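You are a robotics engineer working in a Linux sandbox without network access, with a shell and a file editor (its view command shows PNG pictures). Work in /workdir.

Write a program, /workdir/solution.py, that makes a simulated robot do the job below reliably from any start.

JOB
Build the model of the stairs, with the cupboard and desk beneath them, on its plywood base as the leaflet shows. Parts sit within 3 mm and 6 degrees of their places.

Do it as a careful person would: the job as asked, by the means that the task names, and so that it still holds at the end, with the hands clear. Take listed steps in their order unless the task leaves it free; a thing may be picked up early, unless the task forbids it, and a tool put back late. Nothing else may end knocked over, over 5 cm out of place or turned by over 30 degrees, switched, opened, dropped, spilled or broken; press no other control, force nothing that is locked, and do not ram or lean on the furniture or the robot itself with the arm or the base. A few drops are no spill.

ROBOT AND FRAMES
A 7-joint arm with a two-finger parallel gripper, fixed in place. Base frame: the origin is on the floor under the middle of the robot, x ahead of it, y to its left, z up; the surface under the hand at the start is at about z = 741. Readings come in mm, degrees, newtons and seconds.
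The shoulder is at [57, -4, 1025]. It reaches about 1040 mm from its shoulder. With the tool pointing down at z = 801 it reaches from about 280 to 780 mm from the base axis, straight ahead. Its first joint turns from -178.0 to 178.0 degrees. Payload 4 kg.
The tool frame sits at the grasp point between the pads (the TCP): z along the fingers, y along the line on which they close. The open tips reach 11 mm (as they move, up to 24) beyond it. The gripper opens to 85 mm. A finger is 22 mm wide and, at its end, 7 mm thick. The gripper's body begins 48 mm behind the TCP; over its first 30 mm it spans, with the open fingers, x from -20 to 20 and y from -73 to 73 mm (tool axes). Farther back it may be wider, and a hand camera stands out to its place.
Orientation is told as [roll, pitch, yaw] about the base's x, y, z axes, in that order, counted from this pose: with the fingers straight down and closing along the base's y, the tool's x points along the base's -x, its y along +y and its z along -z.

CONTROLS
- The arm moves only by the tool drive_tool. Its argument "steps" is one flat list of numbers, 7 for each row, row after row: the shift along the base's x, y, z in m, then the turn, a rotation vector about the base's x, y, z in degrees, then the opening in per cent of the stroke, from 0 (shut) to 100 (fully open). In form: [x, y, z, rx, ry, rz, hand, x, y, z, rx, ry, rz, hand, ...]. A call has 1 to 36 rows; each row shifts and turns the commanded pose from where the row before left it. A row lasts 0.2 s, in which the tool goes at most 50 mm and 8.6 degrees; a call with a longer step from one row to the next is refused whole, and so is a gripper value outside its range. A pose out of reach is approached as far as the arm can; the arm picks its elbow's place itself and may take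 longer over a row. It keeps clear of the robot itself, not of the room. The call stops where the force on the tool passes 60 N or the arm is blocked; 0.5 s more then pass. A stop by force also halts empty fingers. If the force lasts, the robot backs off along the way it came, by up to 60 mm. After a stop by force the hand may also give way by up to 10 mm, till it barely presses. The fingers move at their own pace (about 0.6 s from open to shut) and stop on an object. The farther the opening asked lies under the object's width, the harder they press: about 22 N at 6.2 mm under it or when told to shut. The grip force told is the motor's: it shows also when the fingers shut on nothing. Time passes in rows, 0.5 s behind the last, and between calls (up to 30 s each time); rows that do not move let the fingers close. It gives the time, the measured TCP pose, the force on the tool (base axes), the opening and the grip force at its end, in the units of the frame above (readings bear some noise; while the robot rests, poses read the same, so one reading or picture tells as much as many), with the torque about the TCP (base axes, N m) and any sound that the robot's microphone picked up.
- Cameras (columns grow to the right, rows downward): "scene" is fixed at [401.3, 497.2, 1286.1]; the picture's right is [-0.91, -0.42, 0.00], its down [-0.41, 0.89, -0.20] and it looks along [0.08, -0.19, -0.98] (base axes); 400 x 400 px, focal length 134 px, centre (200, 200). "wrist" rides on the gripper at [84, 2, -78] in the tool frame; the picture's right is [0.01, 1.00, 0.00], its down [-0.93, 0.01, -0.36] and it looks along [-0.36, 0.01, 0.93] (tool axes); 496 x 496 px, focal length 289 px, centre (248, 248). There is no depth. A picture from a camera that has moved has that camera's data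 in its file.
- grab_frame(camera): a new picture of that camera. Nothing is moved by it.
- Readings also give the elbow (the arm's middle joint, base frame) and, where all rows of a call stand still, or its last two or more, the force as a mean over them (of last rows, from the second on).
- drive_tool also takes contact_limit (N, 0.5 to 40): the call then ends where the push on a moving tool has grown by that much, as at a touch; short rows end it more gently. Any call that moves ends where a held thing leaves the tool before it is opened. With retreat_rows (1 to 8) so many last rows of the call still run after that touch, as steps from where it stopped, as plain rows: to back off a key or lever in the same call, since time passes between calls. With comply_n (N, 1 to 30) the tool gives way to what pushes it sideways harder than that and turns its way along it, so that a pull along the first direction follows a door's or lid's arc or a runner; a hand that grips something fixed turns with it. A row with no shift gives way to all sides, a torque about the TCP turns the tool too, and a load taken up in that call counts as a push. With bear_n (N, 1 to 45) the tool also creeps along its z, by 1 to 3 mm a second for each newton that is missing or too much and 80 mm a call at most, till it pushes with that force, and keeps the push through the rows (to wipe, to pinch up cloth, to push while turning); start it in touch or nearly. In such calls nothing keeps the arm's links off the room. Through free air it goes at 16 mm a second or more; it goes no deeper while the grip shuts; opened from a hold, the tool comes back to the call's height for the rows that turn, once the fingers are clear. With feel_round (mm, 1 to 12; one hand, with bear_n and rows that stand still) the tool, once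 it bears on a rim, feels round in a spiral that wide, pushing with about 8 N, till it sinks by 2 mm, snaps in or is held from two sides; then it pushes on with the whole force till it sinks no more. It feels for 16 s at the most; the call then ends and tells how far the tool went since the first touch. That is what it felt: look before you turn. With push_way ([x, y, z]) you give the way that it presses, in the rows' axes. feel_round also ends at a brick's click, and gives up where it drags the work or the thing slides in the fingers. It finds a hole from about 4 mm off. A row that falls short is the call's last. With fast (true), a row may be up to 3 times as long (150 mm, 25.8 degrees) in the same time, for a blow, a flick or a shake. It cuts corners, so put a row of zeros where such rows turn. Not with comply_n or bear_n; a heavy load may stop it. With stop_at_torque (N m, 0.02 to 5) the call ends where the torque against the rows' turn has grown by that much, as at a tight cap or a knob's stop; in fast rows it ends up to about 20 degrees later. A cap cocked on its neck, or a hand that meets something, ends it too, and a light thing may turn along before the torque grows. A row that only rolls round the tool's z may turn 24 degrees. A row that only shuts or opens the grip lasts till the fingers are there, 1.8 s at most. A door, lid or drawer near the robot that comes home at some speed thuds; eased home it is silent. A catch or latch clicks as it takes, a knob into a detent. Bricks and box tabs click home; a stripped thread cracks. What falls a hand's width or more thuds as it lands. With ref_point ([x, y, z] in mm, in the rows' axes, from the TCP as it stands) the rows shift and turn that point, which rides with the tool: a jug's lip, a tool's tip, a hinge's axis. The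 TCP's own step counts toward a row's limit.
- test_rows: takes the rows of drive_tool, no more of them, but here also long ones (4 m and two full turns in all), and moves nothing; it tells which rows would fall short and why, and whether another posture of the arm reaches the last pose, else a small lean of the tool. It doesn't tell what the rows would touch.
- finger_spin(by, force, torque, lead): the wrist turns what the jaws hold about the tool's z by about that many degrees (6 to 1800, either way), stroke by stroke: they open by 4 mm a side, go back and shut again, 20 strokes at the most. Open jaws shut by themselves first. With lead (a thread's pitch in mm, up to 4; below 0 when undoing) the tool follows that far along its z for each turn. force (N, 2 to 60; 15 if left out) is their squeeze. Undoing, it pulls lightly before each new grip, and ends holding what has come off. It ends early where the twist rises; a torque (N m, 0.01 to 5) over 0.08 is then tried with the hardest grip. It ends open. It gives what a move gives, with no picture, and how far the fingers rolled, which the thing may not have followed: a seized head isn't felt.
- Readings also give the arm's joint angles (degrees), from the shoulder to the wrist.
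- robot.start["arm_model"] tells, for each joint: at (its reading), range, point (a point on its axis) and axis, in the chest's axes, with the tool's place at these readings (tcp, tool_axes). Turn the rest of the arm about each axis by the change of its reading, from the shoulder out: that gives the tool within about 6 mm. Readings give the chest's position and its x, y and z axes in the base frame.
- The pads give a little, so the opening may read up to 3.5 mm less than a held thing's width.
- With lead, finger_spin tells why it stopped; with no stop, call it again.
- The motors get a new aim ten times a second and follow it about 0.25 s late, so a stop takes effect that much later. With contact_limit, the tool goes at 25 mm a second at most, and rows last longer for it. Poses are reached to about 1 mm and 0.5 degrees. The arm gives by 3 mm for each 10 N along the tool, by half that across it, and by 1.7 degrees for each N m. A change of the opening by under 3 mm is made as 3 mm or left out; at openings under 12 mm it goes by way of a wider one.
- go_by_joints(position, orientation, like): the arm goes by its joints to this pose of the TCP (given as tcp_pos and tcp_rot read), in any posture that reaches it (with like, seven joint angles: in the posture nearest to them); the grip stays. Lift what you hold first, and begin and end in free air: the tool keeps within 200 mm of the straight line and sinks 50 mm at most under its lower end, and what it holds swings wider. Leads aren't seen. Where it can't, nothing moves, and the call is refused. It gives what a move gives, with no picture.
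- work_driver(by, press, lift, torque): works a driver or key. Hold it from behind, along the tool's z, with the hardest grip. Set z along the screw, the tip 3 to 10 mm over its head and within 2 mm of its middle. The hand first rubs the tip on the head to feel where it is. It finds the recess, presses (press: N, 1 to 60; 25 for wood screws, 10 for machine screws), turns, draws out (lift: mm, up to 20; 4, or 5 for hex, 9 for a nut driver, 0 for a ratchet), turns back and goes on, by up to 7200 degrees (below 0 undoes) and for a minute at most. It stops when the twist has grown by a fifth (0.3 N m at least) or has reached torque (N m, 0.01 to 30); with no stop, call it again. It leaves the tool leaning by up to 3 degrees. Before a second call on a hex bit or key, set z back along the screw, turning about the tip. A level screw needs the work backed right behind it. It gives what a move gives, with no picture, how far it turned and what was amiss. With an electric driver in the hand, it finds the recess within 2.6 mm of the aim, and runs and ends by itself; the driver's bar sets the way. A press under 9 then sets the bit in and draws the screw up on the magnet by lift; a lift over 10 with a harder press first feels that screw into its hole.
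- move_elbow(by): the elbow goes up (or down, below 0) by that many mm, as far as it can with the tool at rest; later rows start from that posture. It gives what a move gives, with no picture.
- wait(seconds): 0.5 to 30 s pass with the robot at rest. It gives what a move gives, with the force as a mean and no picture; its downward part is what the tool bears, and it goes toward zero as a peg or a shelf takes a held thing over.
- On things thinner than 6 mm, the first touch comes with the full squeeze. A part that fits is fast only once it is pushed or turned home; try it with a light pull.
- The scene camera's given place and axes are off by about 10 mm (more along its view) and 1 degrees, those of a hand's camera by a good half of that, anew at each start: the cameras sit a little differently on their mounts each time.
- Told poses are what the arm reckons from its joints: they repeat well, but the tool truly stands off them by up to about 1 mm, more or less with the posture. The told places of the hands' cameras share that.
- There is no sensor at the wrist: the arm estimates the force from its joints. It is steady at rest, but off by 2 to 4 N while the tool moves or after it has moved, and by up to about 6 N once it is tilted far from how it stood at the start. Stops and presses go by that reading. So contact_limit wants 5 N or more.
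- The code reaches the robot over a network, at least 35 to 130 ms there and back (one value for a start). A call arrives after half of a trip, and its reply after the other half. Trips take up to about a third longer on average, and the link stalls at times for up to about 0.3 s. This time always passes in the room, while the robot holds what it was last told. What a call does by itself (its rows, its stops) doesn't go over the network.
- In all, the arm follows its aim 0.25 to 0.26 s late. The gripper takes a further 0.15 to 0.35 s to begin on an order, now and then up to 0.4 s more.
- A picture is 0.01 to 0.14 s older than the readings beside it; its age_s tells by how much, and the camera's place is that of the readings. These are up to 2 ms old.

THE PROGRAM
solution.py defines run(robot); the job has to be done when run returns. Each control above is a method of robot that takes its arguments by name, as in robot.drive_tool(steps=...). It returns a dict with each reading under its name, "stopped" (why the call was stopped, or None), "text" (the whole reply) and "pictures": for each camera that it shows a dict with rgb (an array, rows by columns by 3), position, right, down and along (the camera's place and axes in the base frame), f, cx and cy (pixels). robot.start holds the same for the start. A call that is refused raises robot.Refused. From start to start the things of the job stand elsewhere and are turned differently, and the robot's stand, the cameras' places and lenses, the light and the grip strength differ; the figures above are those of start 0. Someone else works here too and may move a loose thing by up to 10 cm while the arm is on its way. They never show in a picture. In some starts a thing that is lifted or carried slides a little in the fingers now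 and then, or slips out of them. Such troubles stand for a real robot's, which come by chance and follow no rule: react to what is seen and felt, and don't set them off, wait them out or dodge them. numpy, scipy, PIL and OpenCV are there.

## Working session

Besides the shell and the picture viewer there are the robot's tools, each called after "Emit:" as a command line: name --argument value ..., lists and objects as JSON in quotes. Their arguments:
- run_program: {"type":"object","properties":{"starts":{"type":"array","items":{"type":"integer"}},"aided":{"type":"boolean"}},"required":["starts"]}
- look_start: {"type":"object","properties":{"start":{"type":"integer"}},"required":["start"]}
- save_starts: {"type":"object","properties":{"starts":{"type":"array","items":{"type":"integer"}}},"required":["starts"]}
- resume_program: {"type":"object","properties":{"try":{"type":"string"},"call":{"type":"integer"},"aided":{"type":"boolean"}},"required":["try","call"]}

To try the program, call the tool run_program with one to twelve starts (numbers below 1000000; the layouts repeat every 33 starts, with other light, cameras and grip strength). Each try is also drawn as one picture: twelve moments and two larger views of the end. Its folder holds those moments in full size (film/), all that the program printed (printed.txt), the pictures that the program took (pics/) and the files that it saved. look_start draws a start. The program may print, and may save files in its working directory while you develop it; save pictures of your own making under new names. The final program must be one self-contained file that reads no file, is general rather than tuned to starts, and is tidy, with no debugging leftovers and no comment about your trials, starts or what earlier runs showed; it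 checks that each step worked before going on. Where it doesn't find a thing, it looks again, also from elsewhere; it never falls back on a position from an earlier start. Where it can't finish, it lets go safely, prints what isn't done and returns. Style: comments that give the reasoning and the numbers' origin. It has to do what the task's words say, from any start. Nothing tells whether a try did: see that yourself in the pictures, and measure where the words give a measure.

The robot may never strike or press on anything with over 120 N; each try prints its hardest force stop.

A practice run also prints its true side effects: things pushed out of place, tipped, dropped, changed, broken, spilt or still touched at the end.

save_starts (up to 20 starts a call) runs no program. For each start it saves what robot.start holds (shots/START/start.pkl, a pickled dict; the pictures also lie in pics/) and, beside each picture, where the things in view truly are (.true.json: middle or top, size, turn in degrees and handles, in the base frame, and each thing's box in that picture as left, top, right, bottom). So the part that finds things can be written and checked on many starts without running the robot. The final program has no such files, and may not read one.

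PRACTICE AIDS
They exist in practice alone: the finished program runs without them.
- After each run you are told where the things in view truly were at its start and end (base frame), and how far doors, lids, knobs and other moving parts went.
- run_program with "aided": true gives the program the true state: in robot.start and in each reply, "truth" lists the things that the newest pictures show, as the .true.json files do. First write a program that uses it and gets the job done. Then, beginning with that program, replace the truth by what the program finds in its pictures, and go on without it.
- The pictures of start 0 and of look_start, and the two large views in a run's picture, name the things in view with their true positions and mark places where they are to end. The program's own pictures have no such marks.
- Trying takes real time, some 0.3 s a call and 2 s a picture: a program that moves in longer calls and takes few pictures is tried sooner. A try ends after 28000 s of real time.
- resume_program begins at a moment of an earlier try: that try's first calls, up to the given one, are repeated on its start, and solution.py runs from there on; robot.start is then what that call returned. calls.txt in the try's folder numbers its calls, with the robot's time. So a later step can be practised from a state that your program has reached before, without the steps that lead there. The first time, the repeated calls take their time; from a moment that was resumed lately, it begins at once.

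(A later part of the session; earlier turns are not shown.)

```bash
cd /workdir; cat src/40_search.py src/50_arm.py
```

```text
# ----------------------------------------------------------------------------
# Finding: the pictures are laid on level planes. A thing's edges and colours
# agree between the views on the planes at their own heights.
# ----------------------------------------------------------------------------

class Survey:
    """A patch of the table (ranges of x and y in `frame`) as several views show it."""

    CELL, LEVEL_STEP = 2.0, 3.0

    def __init__(self, views, frame, xs, ys):
        self.views, self.frame, self.levels = views, frame, {}
        self.x, self.y = np.meshgrid(np.arange(*xs, self.CELL), np.arange(*ys, self.CELL))

    def level(self, k):
        """Edge direction (as cosine and sine of twice its angle) and the COLOURS on plane number k."""
        if k not in self.levels:
            points = apply(self.frame, np.stack([self.x, self.y, np.full_like(self.x, k * self.LEVEL_STEP)], -1))
            total, count = np.zeros((6,) + self.x.shape, np.float32), np.full(self.x.shape, 0.05, np.float32)
            for view in self.views:
                uv = view.project(points)
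                weight = sample(view.free, uv, cv2.INTER_NEAREST) * unit(view.eye - points)[..., 2].clip(0) ** 4
                flat = cv2.GaussianBlur(sample(view.rgb, uv).astype(np.float32), (0, 0), 0.7)
                gx, gy = (cv2.Sobel(flat, cv2.CV_32F, dx, 1 - dx, scale=1 / 8) for dx in (1, 0))
                xx, yy, xy = ((a * b) @ np.ones(3, np.float32) for a, b in ((gx, gx), (gy, gy), (gx, gy)))
                total[:2] += weight * np.array([yy - xx, -2 * xy]) / (xx + yy + 12.0 ** 2)
                total[2:] += weight * sample(view.colours, uv).transpose(2, 0, 1) / 255
                count += weight
            self.levels[k] = total / count
        return self.levels[k]

    def add_shifted(self, score, layer, weight, point):
        dx, dy = np.round(point[:2] / self.CELL).astype(int)
        h, w = score.shape
        if abs(dx) < w and abs(dy) < h:
            score[max(-dy, 0):h - max(dy, 0), max(-dx, 0):w - max(dx, 0)] += \
                np.float32(weight) * layer[max(dy, 0):h + min(dy, 0), max(dx, 0):w + min(dx, 0)]

    def candidates(self, shape, rest, span, keep):
        """The likeliest poses of a shape that lies as in `rest`, turned by up to `span` about the vertical."""
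        points, tangents = shape.outline(apply(inv(rest), 1e4 * EZ))
        points, tangents = apply(rest, points), tangents @ rest[:3, :3].T
        level = np.round(points[:, 2] / self.LEVEL_STEP).astype(int)
        flat = abs(tangents[:, 2]) < 0.6
        levels = [k for k, _ in collections.Counter(level[flat]).most_common(6)]
        chosen = np.flatnonzero(flat & np.isin(level, levels))
        chosen = chosen[np.linspace(0, len(chosen) - 1, min(len(chosen), 48)).astype(int)]
        faces = apply(rest, shape.skin)[(shape.skin_normals @ rest[2, :3] > 0.4) | (not shape.flat_sided)]
        face_level = np.round(faces[:, 2] / self.LEVEL_STEP).astype(int)
        tinted = np.flatnonzero(np.isin(face_level, levels) | (not shape.flat_sided))
        tinted = tinted[np.linspace(0, len(tinted) - 1, min(len(tinted), 16)).astype(int)]

        best, best_yaw = np.full(self.x.shape, -9, np.float32), np.zeros(self.x.shape)
        step = np.clip(np.degrees(1.5 * self.CELL / norm(points[:, :2]).max()), 1.5, 6)
        for yaw in np.arange(-span / 2, span / 2 + 1e-6, step):
            R, score = turn(yaw * EZ), np.zeros_like(best)
            for i in chosen:
                twice = 2 * np.radians(bearing(tangents[i]) + yaw)
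                for layer, share in zip(self.level(level[i]), (np.cos(twice), np.sin(twice))):
                    self.add_shifted(score, layer, share / len(chosen), apply(R, points[i]))
            for i in tinted:
                layer = self.level(face_level[i])[2 + COLOURS.index(shape.colour)]
                self.add_shifted(score, layer, 0.5 / len(tinted), apply(R, faces[i]))
            best_yaw[score > best] = yaw
            best = np.maximum(best, score)
        peaks = np.flatnonzero(best == cv2.dilate(best, np.ones((9, 9), np.uint8)))
        return [self.frame @ shift(self.x.flat[i], self.y.flat[i]) @ turn(best_yaw.flat[i] * EZ) @ rest
                for i in peaks[np.argsort(-best.flat[peaks])[:keep]]]


class Sketch:
    """The straight edges that several views show over the mat, located in space. They find a thing at any tilt."""

    def __init__(self, views, top):
        self.views, self.top = views, top
        self.directions = {view: self.edge_directions(view) for view in views}
        found = [self.locate(view, ends) for view in views for ends in self.segments(view)]
        self.edges = []
        for _, ends, view in sorted(filter(None, found), key=lambda edge: -edge[0]):
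            if all(min(norm(ends - other).max(), norm(ends - other[::-1]).max()) > 9 for other, _ in self.edges):
                self.edges.append((ends, view))

    @staticmethod
    def edge_directions(view):
        """Cosine and sine of twice the edges' angle, spread over a few pixels."""
        gx, gy = view.gradient
        xx, yy, xy = ((a * b).sum(2) for a, b in ((gx, gx), (gy, gy), (gx, gy)))
        weight = view.free / (xx + yy + 9.0 ** 2)
        return cv2.GaussianBlur(np.dstack([(yy - xx) * weight, -2 * xy * weight]), (0, 0), 1.1)

    @staticmethod
    def segments(view):
        """The longest straight edges in a picture that are not blotted out. Red sets the kit off the mat best."""
        lines = cv2.createLineSegmentDetector().detect(view.rgb[..., 0].copy())[0]
        lines = [] if lines is None else sorted(lines.reshape(-1, 2, 2), key=lambda ends: -norm(ends[1] - ends[0]))
        return [ends for ends in lines if norm(ends[1] - ends[0]) > 12 and
                sample(view.free, along_line(*ends, 2)[None], cv2.INTER_NEAREST).mean() > 0.6][:50]

    def agreement(self, view, uv, along):
        """How well the picture's edges at the pixels uv run along the given directions, -1 to 1."""
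        cosine, sine = np.moveaxis(sample(self.directions[view], uv), -1, 0)
        x, y = np.moveaxis(along, -1, 0)
        return (cosine * (x * x - y * y) + sine * 2 * x * y) / (x * x + y * y + 1e-9)

    def nearest_views(self, point):
        seeing = [view for view in self.views if view.project(point).min() > 0 and view.project(point).max() < len(view.rgb)]
        return sorted(seeing, key=lambda view: norm(view.eye - point))[:5]

    def locate(self, view, ends):
        """Slide a segment's ends along their rays till the other views agree: (merit, ends, view), or None."""
        rays = np.c_[(ends - view.middle) / view.f, np.ones(2)]
        tracks = []
        for ray in rays:
            points = apply(view.camera, ray / np.arange(1 / 600, 1 / 90, 5e-5)[:, None])      # steps of some 2 pixels
            local = apply(inv(self.top), points)
            tracks.append(points[((local > (MAT_X[0], MAT_Y[0] + 8, -2)) & (local < (MAT_X[1], MAT_Y[1], 240))).all(1)])
        if not all(map(len, tracks)):
            return None
        others = [other for other in self.nearest_views(tracks[0][:30].mean(0)) if other is not view]
        score, share = np.zeros((len(tracks[0]), len(tracks[1]))), np.linspace(0.05, 0.95, 8, dtype=np.float32)[:, None]
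        for other in others:
            a, b = (other.project(track).astype(np.float32) for track in tracks)
            along = (b - a[:, None])[:, :, None]
            uv = a[:, None, None] + share * along
            score += self.agreement(other, uv, along).mean(2) / (len(others) + 0.5)
        i, j = np.unravel_index(score.argmax(), score.shape)
        found = np.array([tracks[0][i], tracks[1][j]])
        return score[i, j] * norm(ends[1] - ends[0]) ** 0.3, found, view

    def scores(self, shape, poses, views, count):
        """A quick score for many poses, from about `count` edge points and the colour."""
        p, t, n1, n2 = np.random.default_rng(0).permutation(shape.wire)[:count].astype(np.float32).transpose(1, 0, 2)
        skin = shape.skin[::max(4 * len(shape.skin) // count, 1)]
        total, weights, tint = 0.0, count / 10, 0.0
        for view in views:
            M = (inv(view.camera) @ poses).astype(np.float32)
            R, origin = M[:, :3, :3].transpose(0, 2, 1), M[:, None, :3, 3]
            uv = view.pixels(p @ R + origin)
            weight = edge_shows(unit(-origin @ M[:, :3, :3] - p), n1, n2)
            total += (weight * self.agreement(view, uv, view.pixels((p + t) @ R + origin) - uv)).sum(1)
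            weights += weight.sum(1)
            tint += sample(view.colours, view.pixels(skin @ R + origin))[..., COLOURS.index(shape.colour)].mean(1)
        return total / weights + 0.25 * tint / 255 / len(views)

    def candidates(self, shape, keep):
        """Poses that lay one of the shape's edges on a located one, and are rolled about it to fit the views best."""
        found, count = [], 32 if shape.flat_sided else 100
        for ends, view in self.edges[:30]:
            length, poses = norm(ends[1] - ends[0]), []
            onto = pose(ends[0]) @ turn(turn_onto(EZ + 1e-3 * EX, ends[1] - ends[0]))
            for a, b in (line[::way] for line in shape.lines for way in (1, -1)):
                spare = norm(b - a) - length
                if -9 < spare < 1.5 * length:
                    upright = turn(turn_onto(b - a + 1e-3, EZ)) @ pose(-a)
                    steps = int(norm(apply(upright, shape.corners)[:, :2]).max() * 1.6) + 1
                    rolls = np.tile(np.eye(4), (steps, 1, 1))
                    rolls[:, :3, :3] = Rotation.from_euler("z", np.arange(steps)[:, None] * 2 * np.pi / steps).as_matrix()
                    slides = np.linspace(0, spare, 12 if not shape.flat_sided else 2) if spare > 3 else [spare / 2]
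                    poses += [onto @ rolls @ (shift(z=-slide) @ upright) for slide in slides]
            if poses:
                poses = np.vstack(poses)
                heights = inv(self.top)[2] @ poses
                poses = poses[(heights[:, :3] @ shape.corners.T).min(1) + heights[:, 3] > -6]
            if len(poses):
                poses = poses[np.argsort(-self.scores(shape, poses, [view], count))[:300]]
                scores = self.scores(shape, poses, self.nearest_views(ends.mean(0)) or [view], 4 * count)
                found += [(scores[k], poses[k]) for k in np.argsort(-scores)[:3]]
        return [T for _, T in sorted(found, key=lambda s: -s[0])[:keep]]


def colour_match(shape, T, views, blockers=()):
    """The share of a shape's visible faces that shows its colour."""
    total, count = 0.0, 1.0
    for view in views:
        eye = apply(inv(T), view.eye)
        facing = (unit(eye - shape.skin) * shape.skin_normals).sum(1)
        points, facing = apply(T, shape.skin[facing > 0.2]), facing[facing > 0.2]
        if len(points):
            weight = facing * view.shows(points, blockers)
            total += weight @ sample(view.colours, view.project(points)[None])[0, :, COLOURS.index(shape.colour)] / 255
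            count += weight.sum()
    return total / count


# ----------------------------------------------------------------------------
# The arm. Its lengths and joint ranges are those of robot.start["arm_model"].
# ----------------------------------------------------------------------------

SHOULDER = np.array([60.0, 0.0, 1025.0])
UPPER_ARM, FOREARM, HAND = 421.0, 314.4, 309.5
LONGEST, SHORTEST = 716.0, 275.0       # shoulder to wrist, with the elbow well off both its stops
STROKE = 85.0
FINGERS_DOWN = turn(180 * EX)


def hand_axes(heading, lean=0.0):
    """Fingers down and the camera's side towards `heading`; then leant over to that side."""
    return turn(heading * EZ) @ turn(lean * EY) @ FINGERS_DOWN


def wrist_of(T):
    return apply(T, -HAND * EZ) - SHOULDER


def posture(T):
    """The joint angles, and the elbow's place, that give a pose with the elbow straight up."""
    wrist = wrist_of(T)
    d = np.clip(norm(wrist), UPPER_ARM - FOREARM + 1, UPPER_ARM + FOREARM - 1)
    at_shoulder, at_wrist = (np.degrees(np.arccos((a * a + d * d - b * b) / (2 * a * d)))
                             for a, b in ((UPPER_ARM, FOREARM), (FOREARM, UPPER_ARM)))
    j1, j2, j4 = bearing(wrist), angle_between(wrist, EZ) - at_shoulder, at_shoulder + at_wrist
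    upper = turn(j1 * EZ) @ turn(j2 * EY)
    M = inv(upper @ turn(j4 * EY)) @ T
    joints = [j1, j2, 0.0, j4, -bearing(M[:2, 2]), angle_between(M[:3, 2], EZ), bearing(M[2, :2])]
    return joints, SHOULDER + UPPER_ARM * upper[:3, 2]


def slack(T):
    """How far a pose lies inside the arm's reach, in mm or degrees; below 0 it is outside."""
    wrist = wrist_of(T)
    reach = min(LONGEST - norm(wrist), norm(wrist) - SHORTEST, norm(wrist[:2]) - 170)
    if reach < 0:
        return reach
    j5, j6, j7 = posture(T)[0][4:]
    return min(reach, 150 - abs(j5), 113 - j6, j6 - 15, 172 - abs(j7))


def within_reach(T):
    """The pose, drawn in or pushed out at its height till the wrist can be there."""
    wrist = wrist_of(T)
    near, far = (np.sqrt(max(d ** 2 - wrist[2] ** 2, 170 ** 2)) for d in (SHORTEST, LONGEST))
    return shift(*(unit(wrist[:2]) * np.clip(norm(wrist[:2]), near, far) - wrist[:2])) @ T


def blend(A, B, share):
    return pose(A[:3, 3] + share * (B - A)[:3, 3], (turn(share * turn_between(A, B)) @ A)[:3, :3])


def straight(A, B, step):
    """Poses from A to B that are `step` mm apart; a degree counts as 5 mm."""
    n = int(max(norm((B - A)[:3, 3]), 5 * norm(turn_between(A, B))) / step) + 1
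    return [blend(A, B, (k + 1) / n) for k in range(n)]


def swing(A, B, step):
    """Like straight, but round the shoulder, and never turning the hand through its last joint's stop."""
    def split(T):
        out = T[:3, 3] - SHOULDER
        radial = turn(-bearing(out) * EZ) @ T
        tilt = turn_onto(-EZ, radial[:3, 2])
        j7 = posture(T)[0][6]
        return np.r_[norm(out[:2]), out[2], bearing(out), j7 + wrap(bearing((turn(-tilt) @ radial)[:2, 0]) - j7), tilt]

    def join(q):
        return pose(SHOULDER) @ turn(q[2] * EZ) @ shift(q[0], 0, q[1]) @ turn(q[4:]) @ hand_axes(q[3])
    a, b = split(A), split(B)
    d = b - a
    length = max(norm([d[0], d[1], np.radians(d[2]) * max(a[0], b[0])]), 5 * (abs(d[2] + d[3]) + norm(d[4:])))
    n = int(length / step) + 1
    return [within_reach(join(a + d * (k + 1) / n)) for k in range(n)]


class Arm:
    """The robot's controls. Rows are steps from the commanded pose, which is tracked here as `aim`."""

    def __init__(self, robot):
        self.robot, self.mount, self.strength = robot, np.eye(4), None
        self.note(robot.start)
        self.aim, self.grip = self.tool, min(self.opening, STROKE)
        self.camera = inv(self.tool) @ View(self.picture("wrist")).told

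    def note(self, reply):
        turned = Rotation.from_euler("xyz", reply["tcp_rot"], degrees=True).as_matrix()
        self.tool = pose(reply["tcp_pos"], turned @ np.diag([-1.0, 1.0, -1.0]))
        self.opening, self.force = reply["opening"], np.array(reply["force"])
        self.finger_force = reply["finger_force"]
        self.joints, self.elbow, self.stopped = reply["joint angles"], np.array(reply["elbow"]), reply["stopped"]

    def picture(self, camera):
        return self.robot.grab_frame(camera=camera)["pictures"][camera]

    def view(self):
        view = View(self.picture("wrist"), self.mount, opening=self.opening)
        self.tool = view.tool = view.told @ inv(self.camera)    # the camera's axes are told with more digits
        return view

    def drive(self, path, **options):
        """Go through the poses, a row each where the limits allow. False if the arm was stopped on the way."""
        rows = []
        for goal in path:
            for T in straight(self.aim, goal, 42):
                rows.append([*(T - self.aim)[:3, 3] / 1000, *turn_between(self.aim, T), 100 * self.grip / STROKE])
                self.aim = T
        for first in range(0, len(rows), 36):
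            self.note(self.robot.drive_tool(steps=np.ravel(rows[first:first + 36]).tolist(), **options))
            if self.stopped:
                self.aim = self.tool
                return False
        return True

    def glide(self, path, **options):
        """Drive through free air and come to rest.

        There the tool lands within some tenths of a millimetre of its aim, which keeps the tracking true.
        """
        arrived = self.drive(path + path[-1:], **options)
        lost = norm((self.tool - self.aim)[:3, 3]) > 2.5 or norm(turn_between(self.aim, self.tool)) > 1.2
        self.aim = blend(self.aim, self.tool, 1.0 if lost else 0.3)
        return arrived and not lost

        self.grip = float(np.clip(opening, 0, STROKE))
        self.drive([self.aim] * 3)

    def try_strength(self):
        """The motor's full force shows when the fingers shut on nothing."""
        self.set_grip(0)
        self.drive([self.aim])
        self.strength = self.finger_force

    def pinch(self, width):
        """Close on a part with about 28 N: from a harder grip it would shoot away if it slipped.

        The force grows from nothing at 2 mm under the width to the full strength at 6.2 mm.
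        """
        self.set_grip(width - 2 - 4.2 * min(28 / self.strength, 1.5))
        self.drive([self.aim])
```

```bash
cd /workdir; cat src/60_bench.py src/70_finder.py
```

```text
# ----------------------------------------------------------------------------
# Moving among the things on the bench.
# ----------------------------------------------------------------------------

class Trouble(Exception):
    """A step did not work as planned."""


class Replan(Trouble):
    """A part lies otherwise than was thought, and its pose has been put right."""


class Stuck(Trouble):
    """There is no plan for a step."""


class Room:
    """Clearance tests against (shape, pose) obstacles and the bench top, whose pose is `top`."""

    ENOUGH = 20.0

    def __init__(self, obstacles, top):
        self.obstacles, self.level = obstacles, inv(top)[2]
        corners = [apply(T, shape.corners) for shape, T in obstacles]
        self.low = np.array([c.min(0) for c in corners]) - self.ENOUGH
        self.high = np.array([c.max(0) for c in corners]) + self.ENOUGH

    def height(self, points):
        return (points @ self.level[:3]).min() + self.level[3]

    def gap(self, points):
        least = self.ENOUGH
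        for k in np.flatnonzero(((self.low < points.max(0)) & (self.high > points.min(0))).all(1)):
            shape, T = self.obstacles[k]
            local = apply(inv(T), points)
            local = local[((local > shape.low - least) & (local < shape.high + least)).all(1)]
            if len(local):
                least = min(least, shape.distance(local).min())
        return least

    def bears(self, points, margin):
        """Whether a body with these points touches something, give or take the margin."""
        return -margin < self.height(points) and min(self.height(points), self.gap(points)) < margin

    def arm_gap(self, T):
        """For the hand's body and the forearm. Their sizes are less sure, so 4 mm are taken off."""
        joints, elbow = posture(T)
        axis = along_line(wrist_of(T) + SHOULDER, elbow, 25)
        points = np.vstack([apply(T, HAND_BODY), apply(T @ turn(joints[6] * EZ), WRIST_LINK)]
                           + [axis + 52 * side for side in (EX, -EX, EY, -EY, EZ, -EZ)])
        return min(self.gap(points), self.height(points)) - 4

    def hand_gap(self, T, cloud):
        """For the whole arm, with `cloud` for the fingers and what they hold."""
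        points = apply(T, cloud)
        return min(self.gap(points), self.height(points), self.arm_gap(T))


class Mover:
    """Knows where things are and takes the hand from place to place without touching them."""

    def __init__(self, robot, parts):
        self.arm, self.parts = Arm(robot), parts
        self.base = self.leaflet = None
        self.held = self.in_hand = None      # the part between the fingers and its pose in the tool frame
        self.handled = None                  # the part that the hand last went for
        self.tries = collections.Counter()   # how often each grip has been tried on the part in work
        self.unknown = []                    # space that has not been looked at yet

    @property
    def top(self):
        return self.base @ shift(z=-BASE_THICK)

    def on_mat(self, T):
        x, y, _ = apply(inv(self.top), T[:3, 3])
        return MAT_X[0] + 40 < x < MAT_X[1] - 40 and MAT_Y[0] + 30 < y < MAT_Y[1] - 100

    def things(self, but=()):
        """The base, the leaflet and the parts at rest, as (shape, pose)."""
        found = [(BASE, self.base), (LEAFLET, self.leaflet)]
        found += [(p.shape, p.pose) for p in self.parts if p is not self.held and p not in but]
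        return [(shape, T) for shape, T in found if T is not None]

    def blockers(self, but=()):
        """All that may hide something from the hand's camera just now."""
        held = [] if self.held is None or self.held in but else [(self.held.shape, self.arm.tool @ self.in_hand)]
        return self.things(but) + held + [(rack, self.base) for rack in RACKS]

    def room(self, but=()):
        fixed = [(shape, self.base) for shape in RACKS + SURROUNDINGS + self.unknown]
        return Room(self.things(but) + fixed, self.top)

    def load(self):
        fingers = finger_cloud(round(self.arm.opening))
        return fingers if self.held is None else np.vstack([fingers, apply(self.in_hand, self.held.shape.cloud)])

    def route(self, goal, detours=False):
        """Up, across and down, as low as leaves 12 mm all round. None if there is no such way."""
        room, cloud, start = self.room(), self.load(), self.arm.aim
        least, heights = min(slack(start), slack(goal), 0) - 3, self.top[2, 3] + np.arange(0, 480, 15)

        def free(A, B, margin):
            return all(slack(T) > least and room.hand_gap(T, cloud) > margin for T in swing(A, B, 14))

        def lifted(T, height):
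            return within_reach(shift(z=max(height - T[2, 3], 0)) @ T)

        def leaves(T, U):
            return free(T, U, min(room.hand_gap(T, cloud) - 1.5, 5))
        for height in heights[heights > min(start[2, 3], goal[2, 3]) - 15]:
            A, B = lifted(start, height), lifted(goal, height)
            if free(A, B, 12):
                if leaves(start, A) and leaves(goal, B):
                    return [start, A, B, goal]
                break

        # Far out, the hand cannot rise much before it has come in. Grow ways from both ends till they meet.
        ways, line, random = ([[start]], [[goal]]), [start] + swing(start, goal, 40), np.random.default_rng(0)
        for _ in range(500 if detours else 0):
            near = line[int(np.clip(random.uniform(-0.6, 1.6), 0, 1) * (len(line) - 1))]
            C = within_reach(shift(*random.normal(0, 60, 2), abs(random.normal(0, 130))) @ near)
            if free(C, C, 12):
                for tree in ways:
                    nearest = sorted(tree, key=lambda way: norm((way[-1] - C)[:3, 3]) + 60 * len(way))[:4]
                    tree += itertools.islice((way + [C] for way in nearest if leaves(way[-1], C)), 1)
                if all(tree[-1][-1] is C for tree in ways):
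                    return ways[0][-1] + ways[1][-1][-2::-1]
        return None

    def fall_risk(self, T):
        """How much harm it would do if the held part fell from the hand at pose T; 1 is a fall of no height."""
        shape, local = self.held.shape, inv(self.top) @ T @ self.in_hand
        place, fall = apply(local, shape.centre), apply(local, shape.corners)[:, 2].min()
        scatter = fall / 2 + (10 if shape.flat_sided else 60)
        to_model = norm(np.maximum(abs(place[:2]) - BASE.high[:2], 0))
        to_back = norm(np.maximum([abs(place[0]) - BASE.high[0], STRING_Y - place[1]], 0))      # behind the wall string
        to_reach = 740 - norm((apply(self.top, place) - SHOULDER)[:2])
        distances = np.array([to_model, to_back, to_reach, place[1] - MAT_Y[0]])
        return 1 + fall / 30 + ramp(distances - scatter, np.array([30, 30, 50, 60]), -40) @ (6, 12, 10, 40)

    def low_route(self, start, goal):
        """The way on a grid along which a fall of the held part would do least harm (A* search), or None."""
        room, cloud = self.room(), self.load()
        line, way = [start] + swing(start, goal, 10), (goal - start)[:3, 3] * (1, 1, 0)
        n, least = int(norm(way) / 40) + 1, min(slack(start), slack(goal), 0) - 3
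        grid = np.array([way / n, 35 * unit(np.cross(EZ, way)), 20 * EZ])
        steps = [(i, j, 0) for i in (-1, 0, 1) for j in (-1, 0, 1) if i or j] + [(0, 0, 1), (0, 0, -1)]

        @functools.cache
        def at(cell):
            T = pose(start[:3, 3] + cell @ grid, line[round(np.clip(cell[0] / n, 0, 1) * (len(line) - 1))][:3, :3])
            return T, self.fall_risk(T)

        margins = [(T[:3, 3], min(room.hand_gap(T, cloud) - 1.5, 8)) for T in (start, goal)]

        def free(A, B):
            # Straight over both ends, the way may be as narrow as they are.
            return all(slack(T) > least and room.hand_gap(T, cloud) > min(
                12, *(margin + norm((T[:3, 3] - end)[:2]) / 8 for end, margin in margins)) for T in swing(A, B, 14)[::-1])

        def harm(path):
            return sum(norm((B - A)[:3, 3]) * np.mean([self.fall_risk(T) for T in [A] + swing(A, B, 30)])
                       for A, B in zip(path, path[1:]))

        def straightened(path):
            k = next(k for k in range(len(path) - 1, 0, -1) if k == 1 or
                     harm([path[0], path[k]]) < 1.05 * harm(path[:k + 1]) and free(path[0], path[k]))
            return [path[0]] + (straightened(path[k:]) if k < len(path) - 1 else path[k:])
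        queue, done = [(0.0, 0.0, [(0, 0, 0)])], set()
        while queue:
            _, cost, cells = heapq.heappop(queue)
            cell, (T, risk) = cells[-1], at(cells[-1])
            if cell in done or len(cells) > 1 and not free(at(cells[-2])[0], T):
                continue
            if cell[:2] == (n, 0) and abs(T[2, 3] - goal[2, 3] - 10) <= 10 and free(T, goal):
                return straightened([at(c)[0] for c in cells] + [goal])
            done.add(cell)
            for step in steps:
                i, j, k = near = tuple(np.add(cell, step))
                if -3 < i < n + 3 and abs(j) < 8 and k < 16 and near not in done:
                    total = cost + norm(step @ grid) * (risk + at(near)[1]) / 2
                    heapq.heappush(queue, (total + 6 * norm((at(near)[0] - goal)[:3, 3]), total, cells + [near]))
        return None

    def travel(self, goal, corners=None):
        if self.room().hand_gap(goal, self.load()) < 0:
            raise Trouble("there is no room for the hand where it has to go")
        for _ in range(3):
            corners = corners or self.held and self.low_route(self.arm.aim, goal) or self.route(goal, detours=True)
            if self.held: note(" way", *[np.round(apply(inv(self.base) @ T @ self.in_hand, self.held.shape.centre)).astype(int) for T in corners or []])
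            if corners is None:
                raise Trouble("there is no free way for the arm")
            path = []
            for A, B in zip(corners, corners[1:]):
                if not np.allclose(A, B):
                    leg = swing(A, B, 40 if self.held is None else 30)
                    path += leg + leg[-1:]        # a still row, or the lagging arm would cut the corner
            arrived = self.arm.glide(path or [goal])
            self.check_hold()
            if "force" in str(self.arm.stopped):
                raise Trouble("the hand met something on its way")
            self.raise_elbow()
            if arrived:
                return
            corners = None
        raise Trouble("the arm does not get to its place")

    def check_hold(self):
        arm, part = self.arm, self.held
        if part is not None and (arm.opening < arm.grip + 1.5 or "left the tool" in str(arm.stopped)):
            part.pose, self.held = arm.tool @ self.in_hand, None
            raise Trouble(f"the {part.kind.name} slipped out of the fingers")

    def raise_elbow(self):
        """The elbow swings aside near a joint's stop and stays there; the reach tests want it up."""
        arm = self.arm
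        sunk = posture(arm.tool)[1][2] - arm.elbow[2]
        if sunk > 25 and slack(arm.tool) > 20:
            with contextlib.suppress(arm.robot.Refused):
                arm.note(arm.robot.move_elbow(by=float(sunk)))

    def look_at(self, point, distance, heading, slant=21.0, target=None):
        """A picture of a point, from as near to the wanted viewpoint as reach and room allow.

        The camera stands on the `heading` side and looks down `slant` off the vertical (21 with the fingers
        straight down). Viewpoints from which the `target` part is hidden are passed over.
        """
        room, cloud, camera = self.room(), finger_cloud(STROKE), self.arm.camera @ self.arm.mount
        blockers = self.things([target])
        sights = np.array([point]) if target is None else apply(target.pose, target.shape.skin[::5])
        choices = itertools.product(range(-180, 180, 20), (0, -10, -21, -35, -50, 12), (0, 30, 70, 120, 190))
        cost = {c: abs(c[0]) / 40 + abs(c[1]) / 12 + c[2] / 40 for c in choices}
        best = (np.inf, None)
        for choice in sorted(cost, key=cost.get):
            if cost[choice] >= best[0]:
                break
            T = hand_axes(heading + choice[0], slant + choice[1] - 21)
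            T = pose(point - apply(T @ camera, (distance + choice[2]) * EZ)) @ T
            if slack(T) > 2 and room.hand_gap(T, cloud) > 13:
                hidden = np.mean(~in_sight(sights, (T @ camera)[:3, 3], blockers))
                if cost[choice] + 8 * hidden < best[0]:
                    corners = self.route(T)
                    best = (cost[choice] + 8 * hidden, corners) if corners else best
        if best[1] is None:
            raise Trouble("the camera cannot be brought there")
        self.travel(best[1][-1], best[1])
        if self.arm.grip < STROKE:        # open fingers hide least
            self.arm.set_grip(STROKE)
        return self.arm.view()


# ----------------------------------------------------------------------------
# Getting to know the bench: the base, the camera's mount, the leaflet, the parts.
# ----------------------------------------------------------------------------

BENCH_Z = 741.0        # as told, give or take a centimetre

# Till they have been found, parts as high as a string may stand anywhere round the base, and the leaflet behind it.
UNSEEN = [Shape("white", [solid], spacing=100.0) for solid in (
    fitting(-360, 90, 380, 680, 170), fitting(350, 90, 360, 680, 115), fitting(0, -170, 340, 160, 115),
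    Solid([(x, y, z - BASE_THICK) for x in (-380, 380) for y, z in ((70, 0), (220, 270), (430, 270), (430, 0))]))]


class Finder(Mover):

    def heading(self, angle):
        """A bearing in the model frame as a bearing in the robot's."""
        return bearing(self.base[:2, 0]) + angle

    def unfold(self):
        """Start from the elbow-up posture, high over the bench, with the camera on the hand's far side."""
        arm = self.arm
        azimuth = bearing(arm.tool[:3, 3] - SHOULDER)
        high = apply(turn(azimuth * EZ), (400, 0, 70)) + SHOULDER
        arm.glide([shift(z=high[2] - arm.aim[2, 3]) @ arm.aim])
        T = pose(high) @ hand_axes(azimuth)
        arm.note(arm.robot.go_by_joints(position=high.tolist(), orientation=[0.0, 0.0, float(wrap(azimuth + 180))],
                                        like=[float(j) for j in posture(T)[0]]))
        arm.aim = arm.tool

    def find_base(self):
        """With the hand's camera, from high above. The fixed camera tells where to look first."""
        guesses = [base_in(View(self.arm.picture("scene")))[1]]
        guesses += [turn(azimuth * EZ) @ shift(580, 0, BENCH_Z) @ turn(-90 * EZ) for azimuth in range(80, -60, -25)]
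        self.unfold()
        for self.base in guesses:
            spot = self.base[:3, 3]
            score, self.base = base_in(self.look_at(spot, 420, bearing(spot - SHOULDER), 5))
            note("base", score, ps(self.base))
            if score > 0.55:
                return
        raise Trouble("the plywood base cannot be found")

    def refit_base(self, views, freedom, mount_freedom, reaches=(6, 4, 2.5, 1.5, 1.5)):
        found = fit(BASE, self.base, views, freedom, pose(self.base[:3, 3]), self.things()[1:], reaches, mount_freedom)
        self.base, self.arm.mount[:] = found.pose, self.arm.mount @ found.mount
        return found

    def calibrate(self):
        """The camera sits some 5 mm off its told place. Views of the base from all sides show by how much."""
        arm = self.arm
        views = [self.look_at(self.base[:3, 3], 310, self.heading(90))]
        self.refit_base(views, [8, 8, 8, 1e-4, 1e-4, 2], 1e-4, (10, 6, 4, 2.5, 1.5))
        for x, distance, angle, slant in ((0, 310, 220, 21), (-30, 290, 170, 5), (0, 300, -40, 21), (40, 240, 10, 40),
                                          (-50, 215, 0, 21), (60, 215, 90, 21), (55, 215, 180, 21)):
            views.append(self.look_at(apply(self.base, x * EX), distance, self.heading(angle), slant))
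            self.refit_base(views, [5, 5, 5, 1e-4, 1e-4, 1], [5, 5, 5, 0.7, 0.7, 0.7], (14, 10, 6, 4, 2.5, 1.5))

        # Pictures tell the camera's height over the base, but only a touch tells the fingers'.
        arm.try_strength()
        arm.set_grip(13)
        above = self.base @ shift(45, -10, tip_reach(arm.grip) + 14) @ hand_axes(180)
        self.travel(above)
        if arm.drive(straight(above, shift(z=-24) @ above, 1.5), contact_limit=6):
            raise Trouble("the base is not where it seems to be")
        error = shift(z=apply(inv(self.base) @ arm.tool, tip_reach(arm.opening) * EZ)[2])
        arm.glide([above])
        told = above @ arm.camera
        self.base, arm.mount[:] = error @ self.base, inv(told) @ error @ told @ arm.mount
        found = self.refit_base(views, [2, 2, 1e-4, 1e-4, 1e-4, 0.5], [2, 2, 2, 0.3, 0.3, 0.3])
        note("calibrated", arm.strength, found.support, error[2, 3], ps(self.base), ps(arm.mount))

    def overview(self):
        """Pictures of the whole mat from above."""
        spots = [(x, -130) for x in (0, -220, -420)] + [(x, 110) for x in (-420, -220, 0, 200, 380)]
        spots = apply(self.top, [(x, y, 0) for x, y in spots + [(380, -130), (200, -130)]])
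        return [self.look_at(spot, 340, bearing(spot - SHOULDER), 8) for spot in spots]

    def find_leaflet(self, views):
        """The hand has to keep off the leaflet. Its lower corners are bright inside and dark outside."""
        rim = [(x, 0, 0, 1) for x in range(-195, 196, 39)] + [(210 * s, h, -s, 0) for s in (-1, 1) for h in (15, 35, 55)]
        x, h, dx, dh = np.transpose(rim)
        sheet = shift(z=5.4) @ turn(60 * EX)
        inside, outside = (apply(sheet, np.c_[x + step * dx, h + step * dh, 0 * x]) for step in (6, -6))
        places = np.array(list(itertools.product(range(-200, 200, 5), range(70, 300, 4), [0])))
        scored = []
        for yaw in np.arange(-30, 30.1, 1.5):
            points = apply(self.top, apply(turn(yaw * EZ), np.array([inside, outside]))[:, None] + places[:, None])
            score = np.zeros(len(places))
            for view in views:
                uv = view.project(points)
                (a, a_free), (b, b_free) = ([sample(image, p) for image in (view.rgb[..., 1], view.free)] for p in uv)
                score += (np.log((a + 9.0) / (b + 9.0)).clip(-0.7, 0.7) * (a_free & b_free)).sum(1)
            scored.append((score.max(), self.top @ shift(*places[score.argmax()]) @ turn(yaw * EZ)))
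        start = max(scored, key=lambda s: s[0])[1]
        found = fit(LEAFLET, start, views, [5, 5, 0.5, 0.3, 0.3, 2], pose(start[:3, 3]))
        note("leaflet", found.support, ps(inv(self.top) @ found.pose))
        self.leaflet = found.pose

    def survey(self, views, xs, ys):
        for view in views:
            view.blot_out(LEAFLET, self.leaflet)       # its drawings look like parts
            view.blot_edges(self.blockers())
        return Survey(views, self.top, xs, ys)

    def matches(self, survey, shape, rests, keep):
        """(score, pose) for the places where a shape may lie as in one of the rests, the best first."""
        things, blockers, room, scored = self.things(), self.blockers(), self.room(), []
        for rest in rests:
            upright_post = not shape.flat_sided and abs(rest[2, 2]) > 0.9
            for T in survey.candidates(shape, rest, 0 if upright_post else 360, keep):
                if room.bears(apply(T, shape.cloud), 12) and not overlaps(shape, T, things):
                    near = best_views(survey.views, shape, T, blockers)
                    scored += [rate(shape, T, near, blockers, tilted) for tilted in (False, True)]
        return sorted(scored, key=lambda s: -s[0])

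    def find_parts(self, views):
        """Give poses to as many parts as the views show."""
        # Parts with more features go first, so that a plainer shape is not laid on them.
        survey = self.survey(views, MAT_X, MAT_Y)
        for kind in (OPEN_STRINGS, WALL_STRINGS, CUPBOARDS, WELLS, NEWELS, BALUSTERS, TREADS, LIDS, LEGS, RAILS):
            wanted = [p for p in self.parts if p.kind is kind]
            for score, T in self.matches(survey, kind.shape, kind.rests, len(wanted) + 6):
                if not overlaps(kind.shape, T, self.things()):
                    note("found" if wanted else "   next", kind.name, score, ps(inv(self.top) @ T))
                    if not wanted or score < min(0.45, 0.6 * kind.clear):
                        break
                    wanted.pop(0).pose = kind.nearest_twin(T, self.top @ kind.rests[0])

    def hunt(self, kind, views, xs, ys):
        """The score and the pose of the best match for a part that may lie on any face, anywhere, or be propped up."""
        survey, shape = self.survey(views, xs, ys), kind.shape
        blockers, room, best = self.blockers(), self.room(), (0.0, None)
        for heights in ((0, 9, 18), range(30, 180, 13)):      # on the mat, a rack or the base; else on the model
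            if best[0] < 0.6:
                rests = kind.rests + [shift(z=height) @ face for face in kind.faces for height in heights]
                for _, start in self.matches(survey, shape, rests, 3)[:8:2]:
                    score, T = polish(shape, start, best_views(views, shape, start, blockers), blockers)
                    if score > best[0] and room.bears(apply(T, shape.cloud), 4) and not overlaps(shape, T, blockers):
                        best = score, T
        note(" hunt", [view.id for view in views], best[0], best[1] is not None and ps(inv(self.top) @ best[1]))
        if best[1] is not None:
            for view in views: mark(view, shape, best[1])
        return best

    def rise(self):
        """Take the empty hand straight up, over the height of any loose part."""
        arm = self.arm
        arm.glide(swing(arm.aim, shift(z=max(self.top[2, 3] + 210 - arm.aim[2, 3], 0)) @ arm.aim, 25))

    def look_round(self, spot, distance):
        return [self.look_at(spot, distance, bearing(spot - SHOULDER) + side, 25) for side in (-80, 0, 80)]

    def look_model_over(self):
        """Pictures of the model from its open sides."""
        return [self.look_at(apply(self.base, (x, -20, z)), 270, self.heading(angle), slant) for x, z, angle, slant in
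                ((-50, 70, -140, 50), (40, 50, -100, 65), (60, 50, -30, 65), (50, 170, -60, 45))]

    def find_again(self, part):
        """Look round the place where a part was last, and failing that everywhere. A close look has to confirm it."""
        def patch(spot, half):
            return [(middle - half, middle + half) for middle in apply(inv(self.top), spot)[:2]]
        self.rise()
        last, part.pose, part.fitted, views = part.pose, None, False, []
        for nearby in (True, False, False)[last is None:]:
            if nearby:
                spot = apply(self.top, apply(inv(self.top) @ last, part.shape.centre) * (1, 1, 0))
                views, area = self.look_round(spot, 320), patch(spot, 220)
            elif len(views) < 10:
                views, area = views + self.look_model_over() + self.overview(), (MAT_X, MAT_Y)
            score, T = self.hunt(part.kind, views, *area)
            if score > 0.3:
                spot = apply(T, part.shape.centre)
                views += self.look_round(spot, 150 + part.shape.radius)
                score, T = self.hunt(part.kind, views[-3:], *patch(spot, part.shape.radius + 30))
                if score > 0.42:
                    part.pose = part.kind.nearest_twin(T, self.top if last is None else last)
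                    return
        raise Stuck(f"the {part.kind.name} cannot be found")


def base_in(view):
    """The score and the pose of the best match for the whole base in one picture. Its open side faces the robot."""
    survey = Survey([view], shift(z=BENCH_Z), (0, 850), (-600, 800))
    starts = [T @ turn(half * EZ) for T in survey.candidates(BASE, shift(z=BASE_THICK), 360, 5) for half in (0, 180)]
    fits = [fit(BASE, T @ shift(x, 0, z), [view], [9, 9, 10, 1e-4, 1e-4, 3], reaches=(4, 3, 2, 1.5, 1.5))
            for T in starts if apply(inv(T), SHOULDER)[1] < 0 for x in (-8, 0, 8) for z in (-15, 0, 15)]
    return max(((f.support * colour_match(BASE, f.pose, [view]) * view.shows(apply(f.pose, BASE.skin)).mean(), f.pose)
                for f in fits), key=lambda scored: scored[0])


def rate(shape, T, views, blockers, tilted):
    """Fit a shape and score it by its edges and its colour. A free tilt flatters the fit, so it costs a little."""
    tilt = 5 if tilted else 0.2
    found = fit(shape, T, views, [3, 3, 3, tilt, tilt, 4], None, blockers, (4, 3, 2, 1.5, 1.5))
    colour = min(1.0, colour_match(shape, found.pose, views, blockers) / 0.6)
    return found.support * colour * ramp(found.count, 0, 60) - 0.03 * tilted, found.pose


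def polish(shape, T, views, blockers):
    """Like rate, from a rough start: turn, tip and shift the shape for as long as that betters its score."""
    best, gain = rate(shape, T, views, blockers, True), 1.0
    while gain > 0.01:
        score, T = best
        centre = apply(T, shape.centre)
        moves = [(turn(yaw * EZ, centre), False) for yaw in (0, 180)]
        moves += [(turn(roll * T[:3, :3] @ shape.long_axis, centre), True) for roll in range(30, 360, 30) if shape.flat_sided]
        moves += [(turn(angle * axis, centre), True) for angle in (12, 28) for axis in circle(0, 0, 0, 1, 6)]
        moves += [(pose(step * axis), True) for step in (-7, 7) for axis in T[:3, :3].T]
        best = max([best] + [rate(shape, M @ T, views, blockers, tilted) for M, tilted in moves], key=lambda s: s[0])
        gain = best[0] - score
    return best


def overlaps(shape, T, things):
    """Whether a shape would reach into one of the things, or lie under it."""
    points = apply(T, shape.skin[::2])
    inside = np.any([other.distance(apply(inv(U), points)) < -0.7 for other, U in things], 0)
    same = any(norm(apply(U, other.centre) - apply(T, shape.centre)) < 12 for other, U in things)
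    return same or inside.mean() > 0.12 or in_sight(points, points[0] + 1e3 * EZ, things).mean() < 0.3


def best_views(views, shape, T, blockers):
    """The four views that show most of a shape, the best last."""
    points = apply(T, shape.skin[::4])
    return sorted(views, key=lambda view: view.shows(points, blockers).mean() / norm(view.eye - points.mean(0)))[-4:]
```

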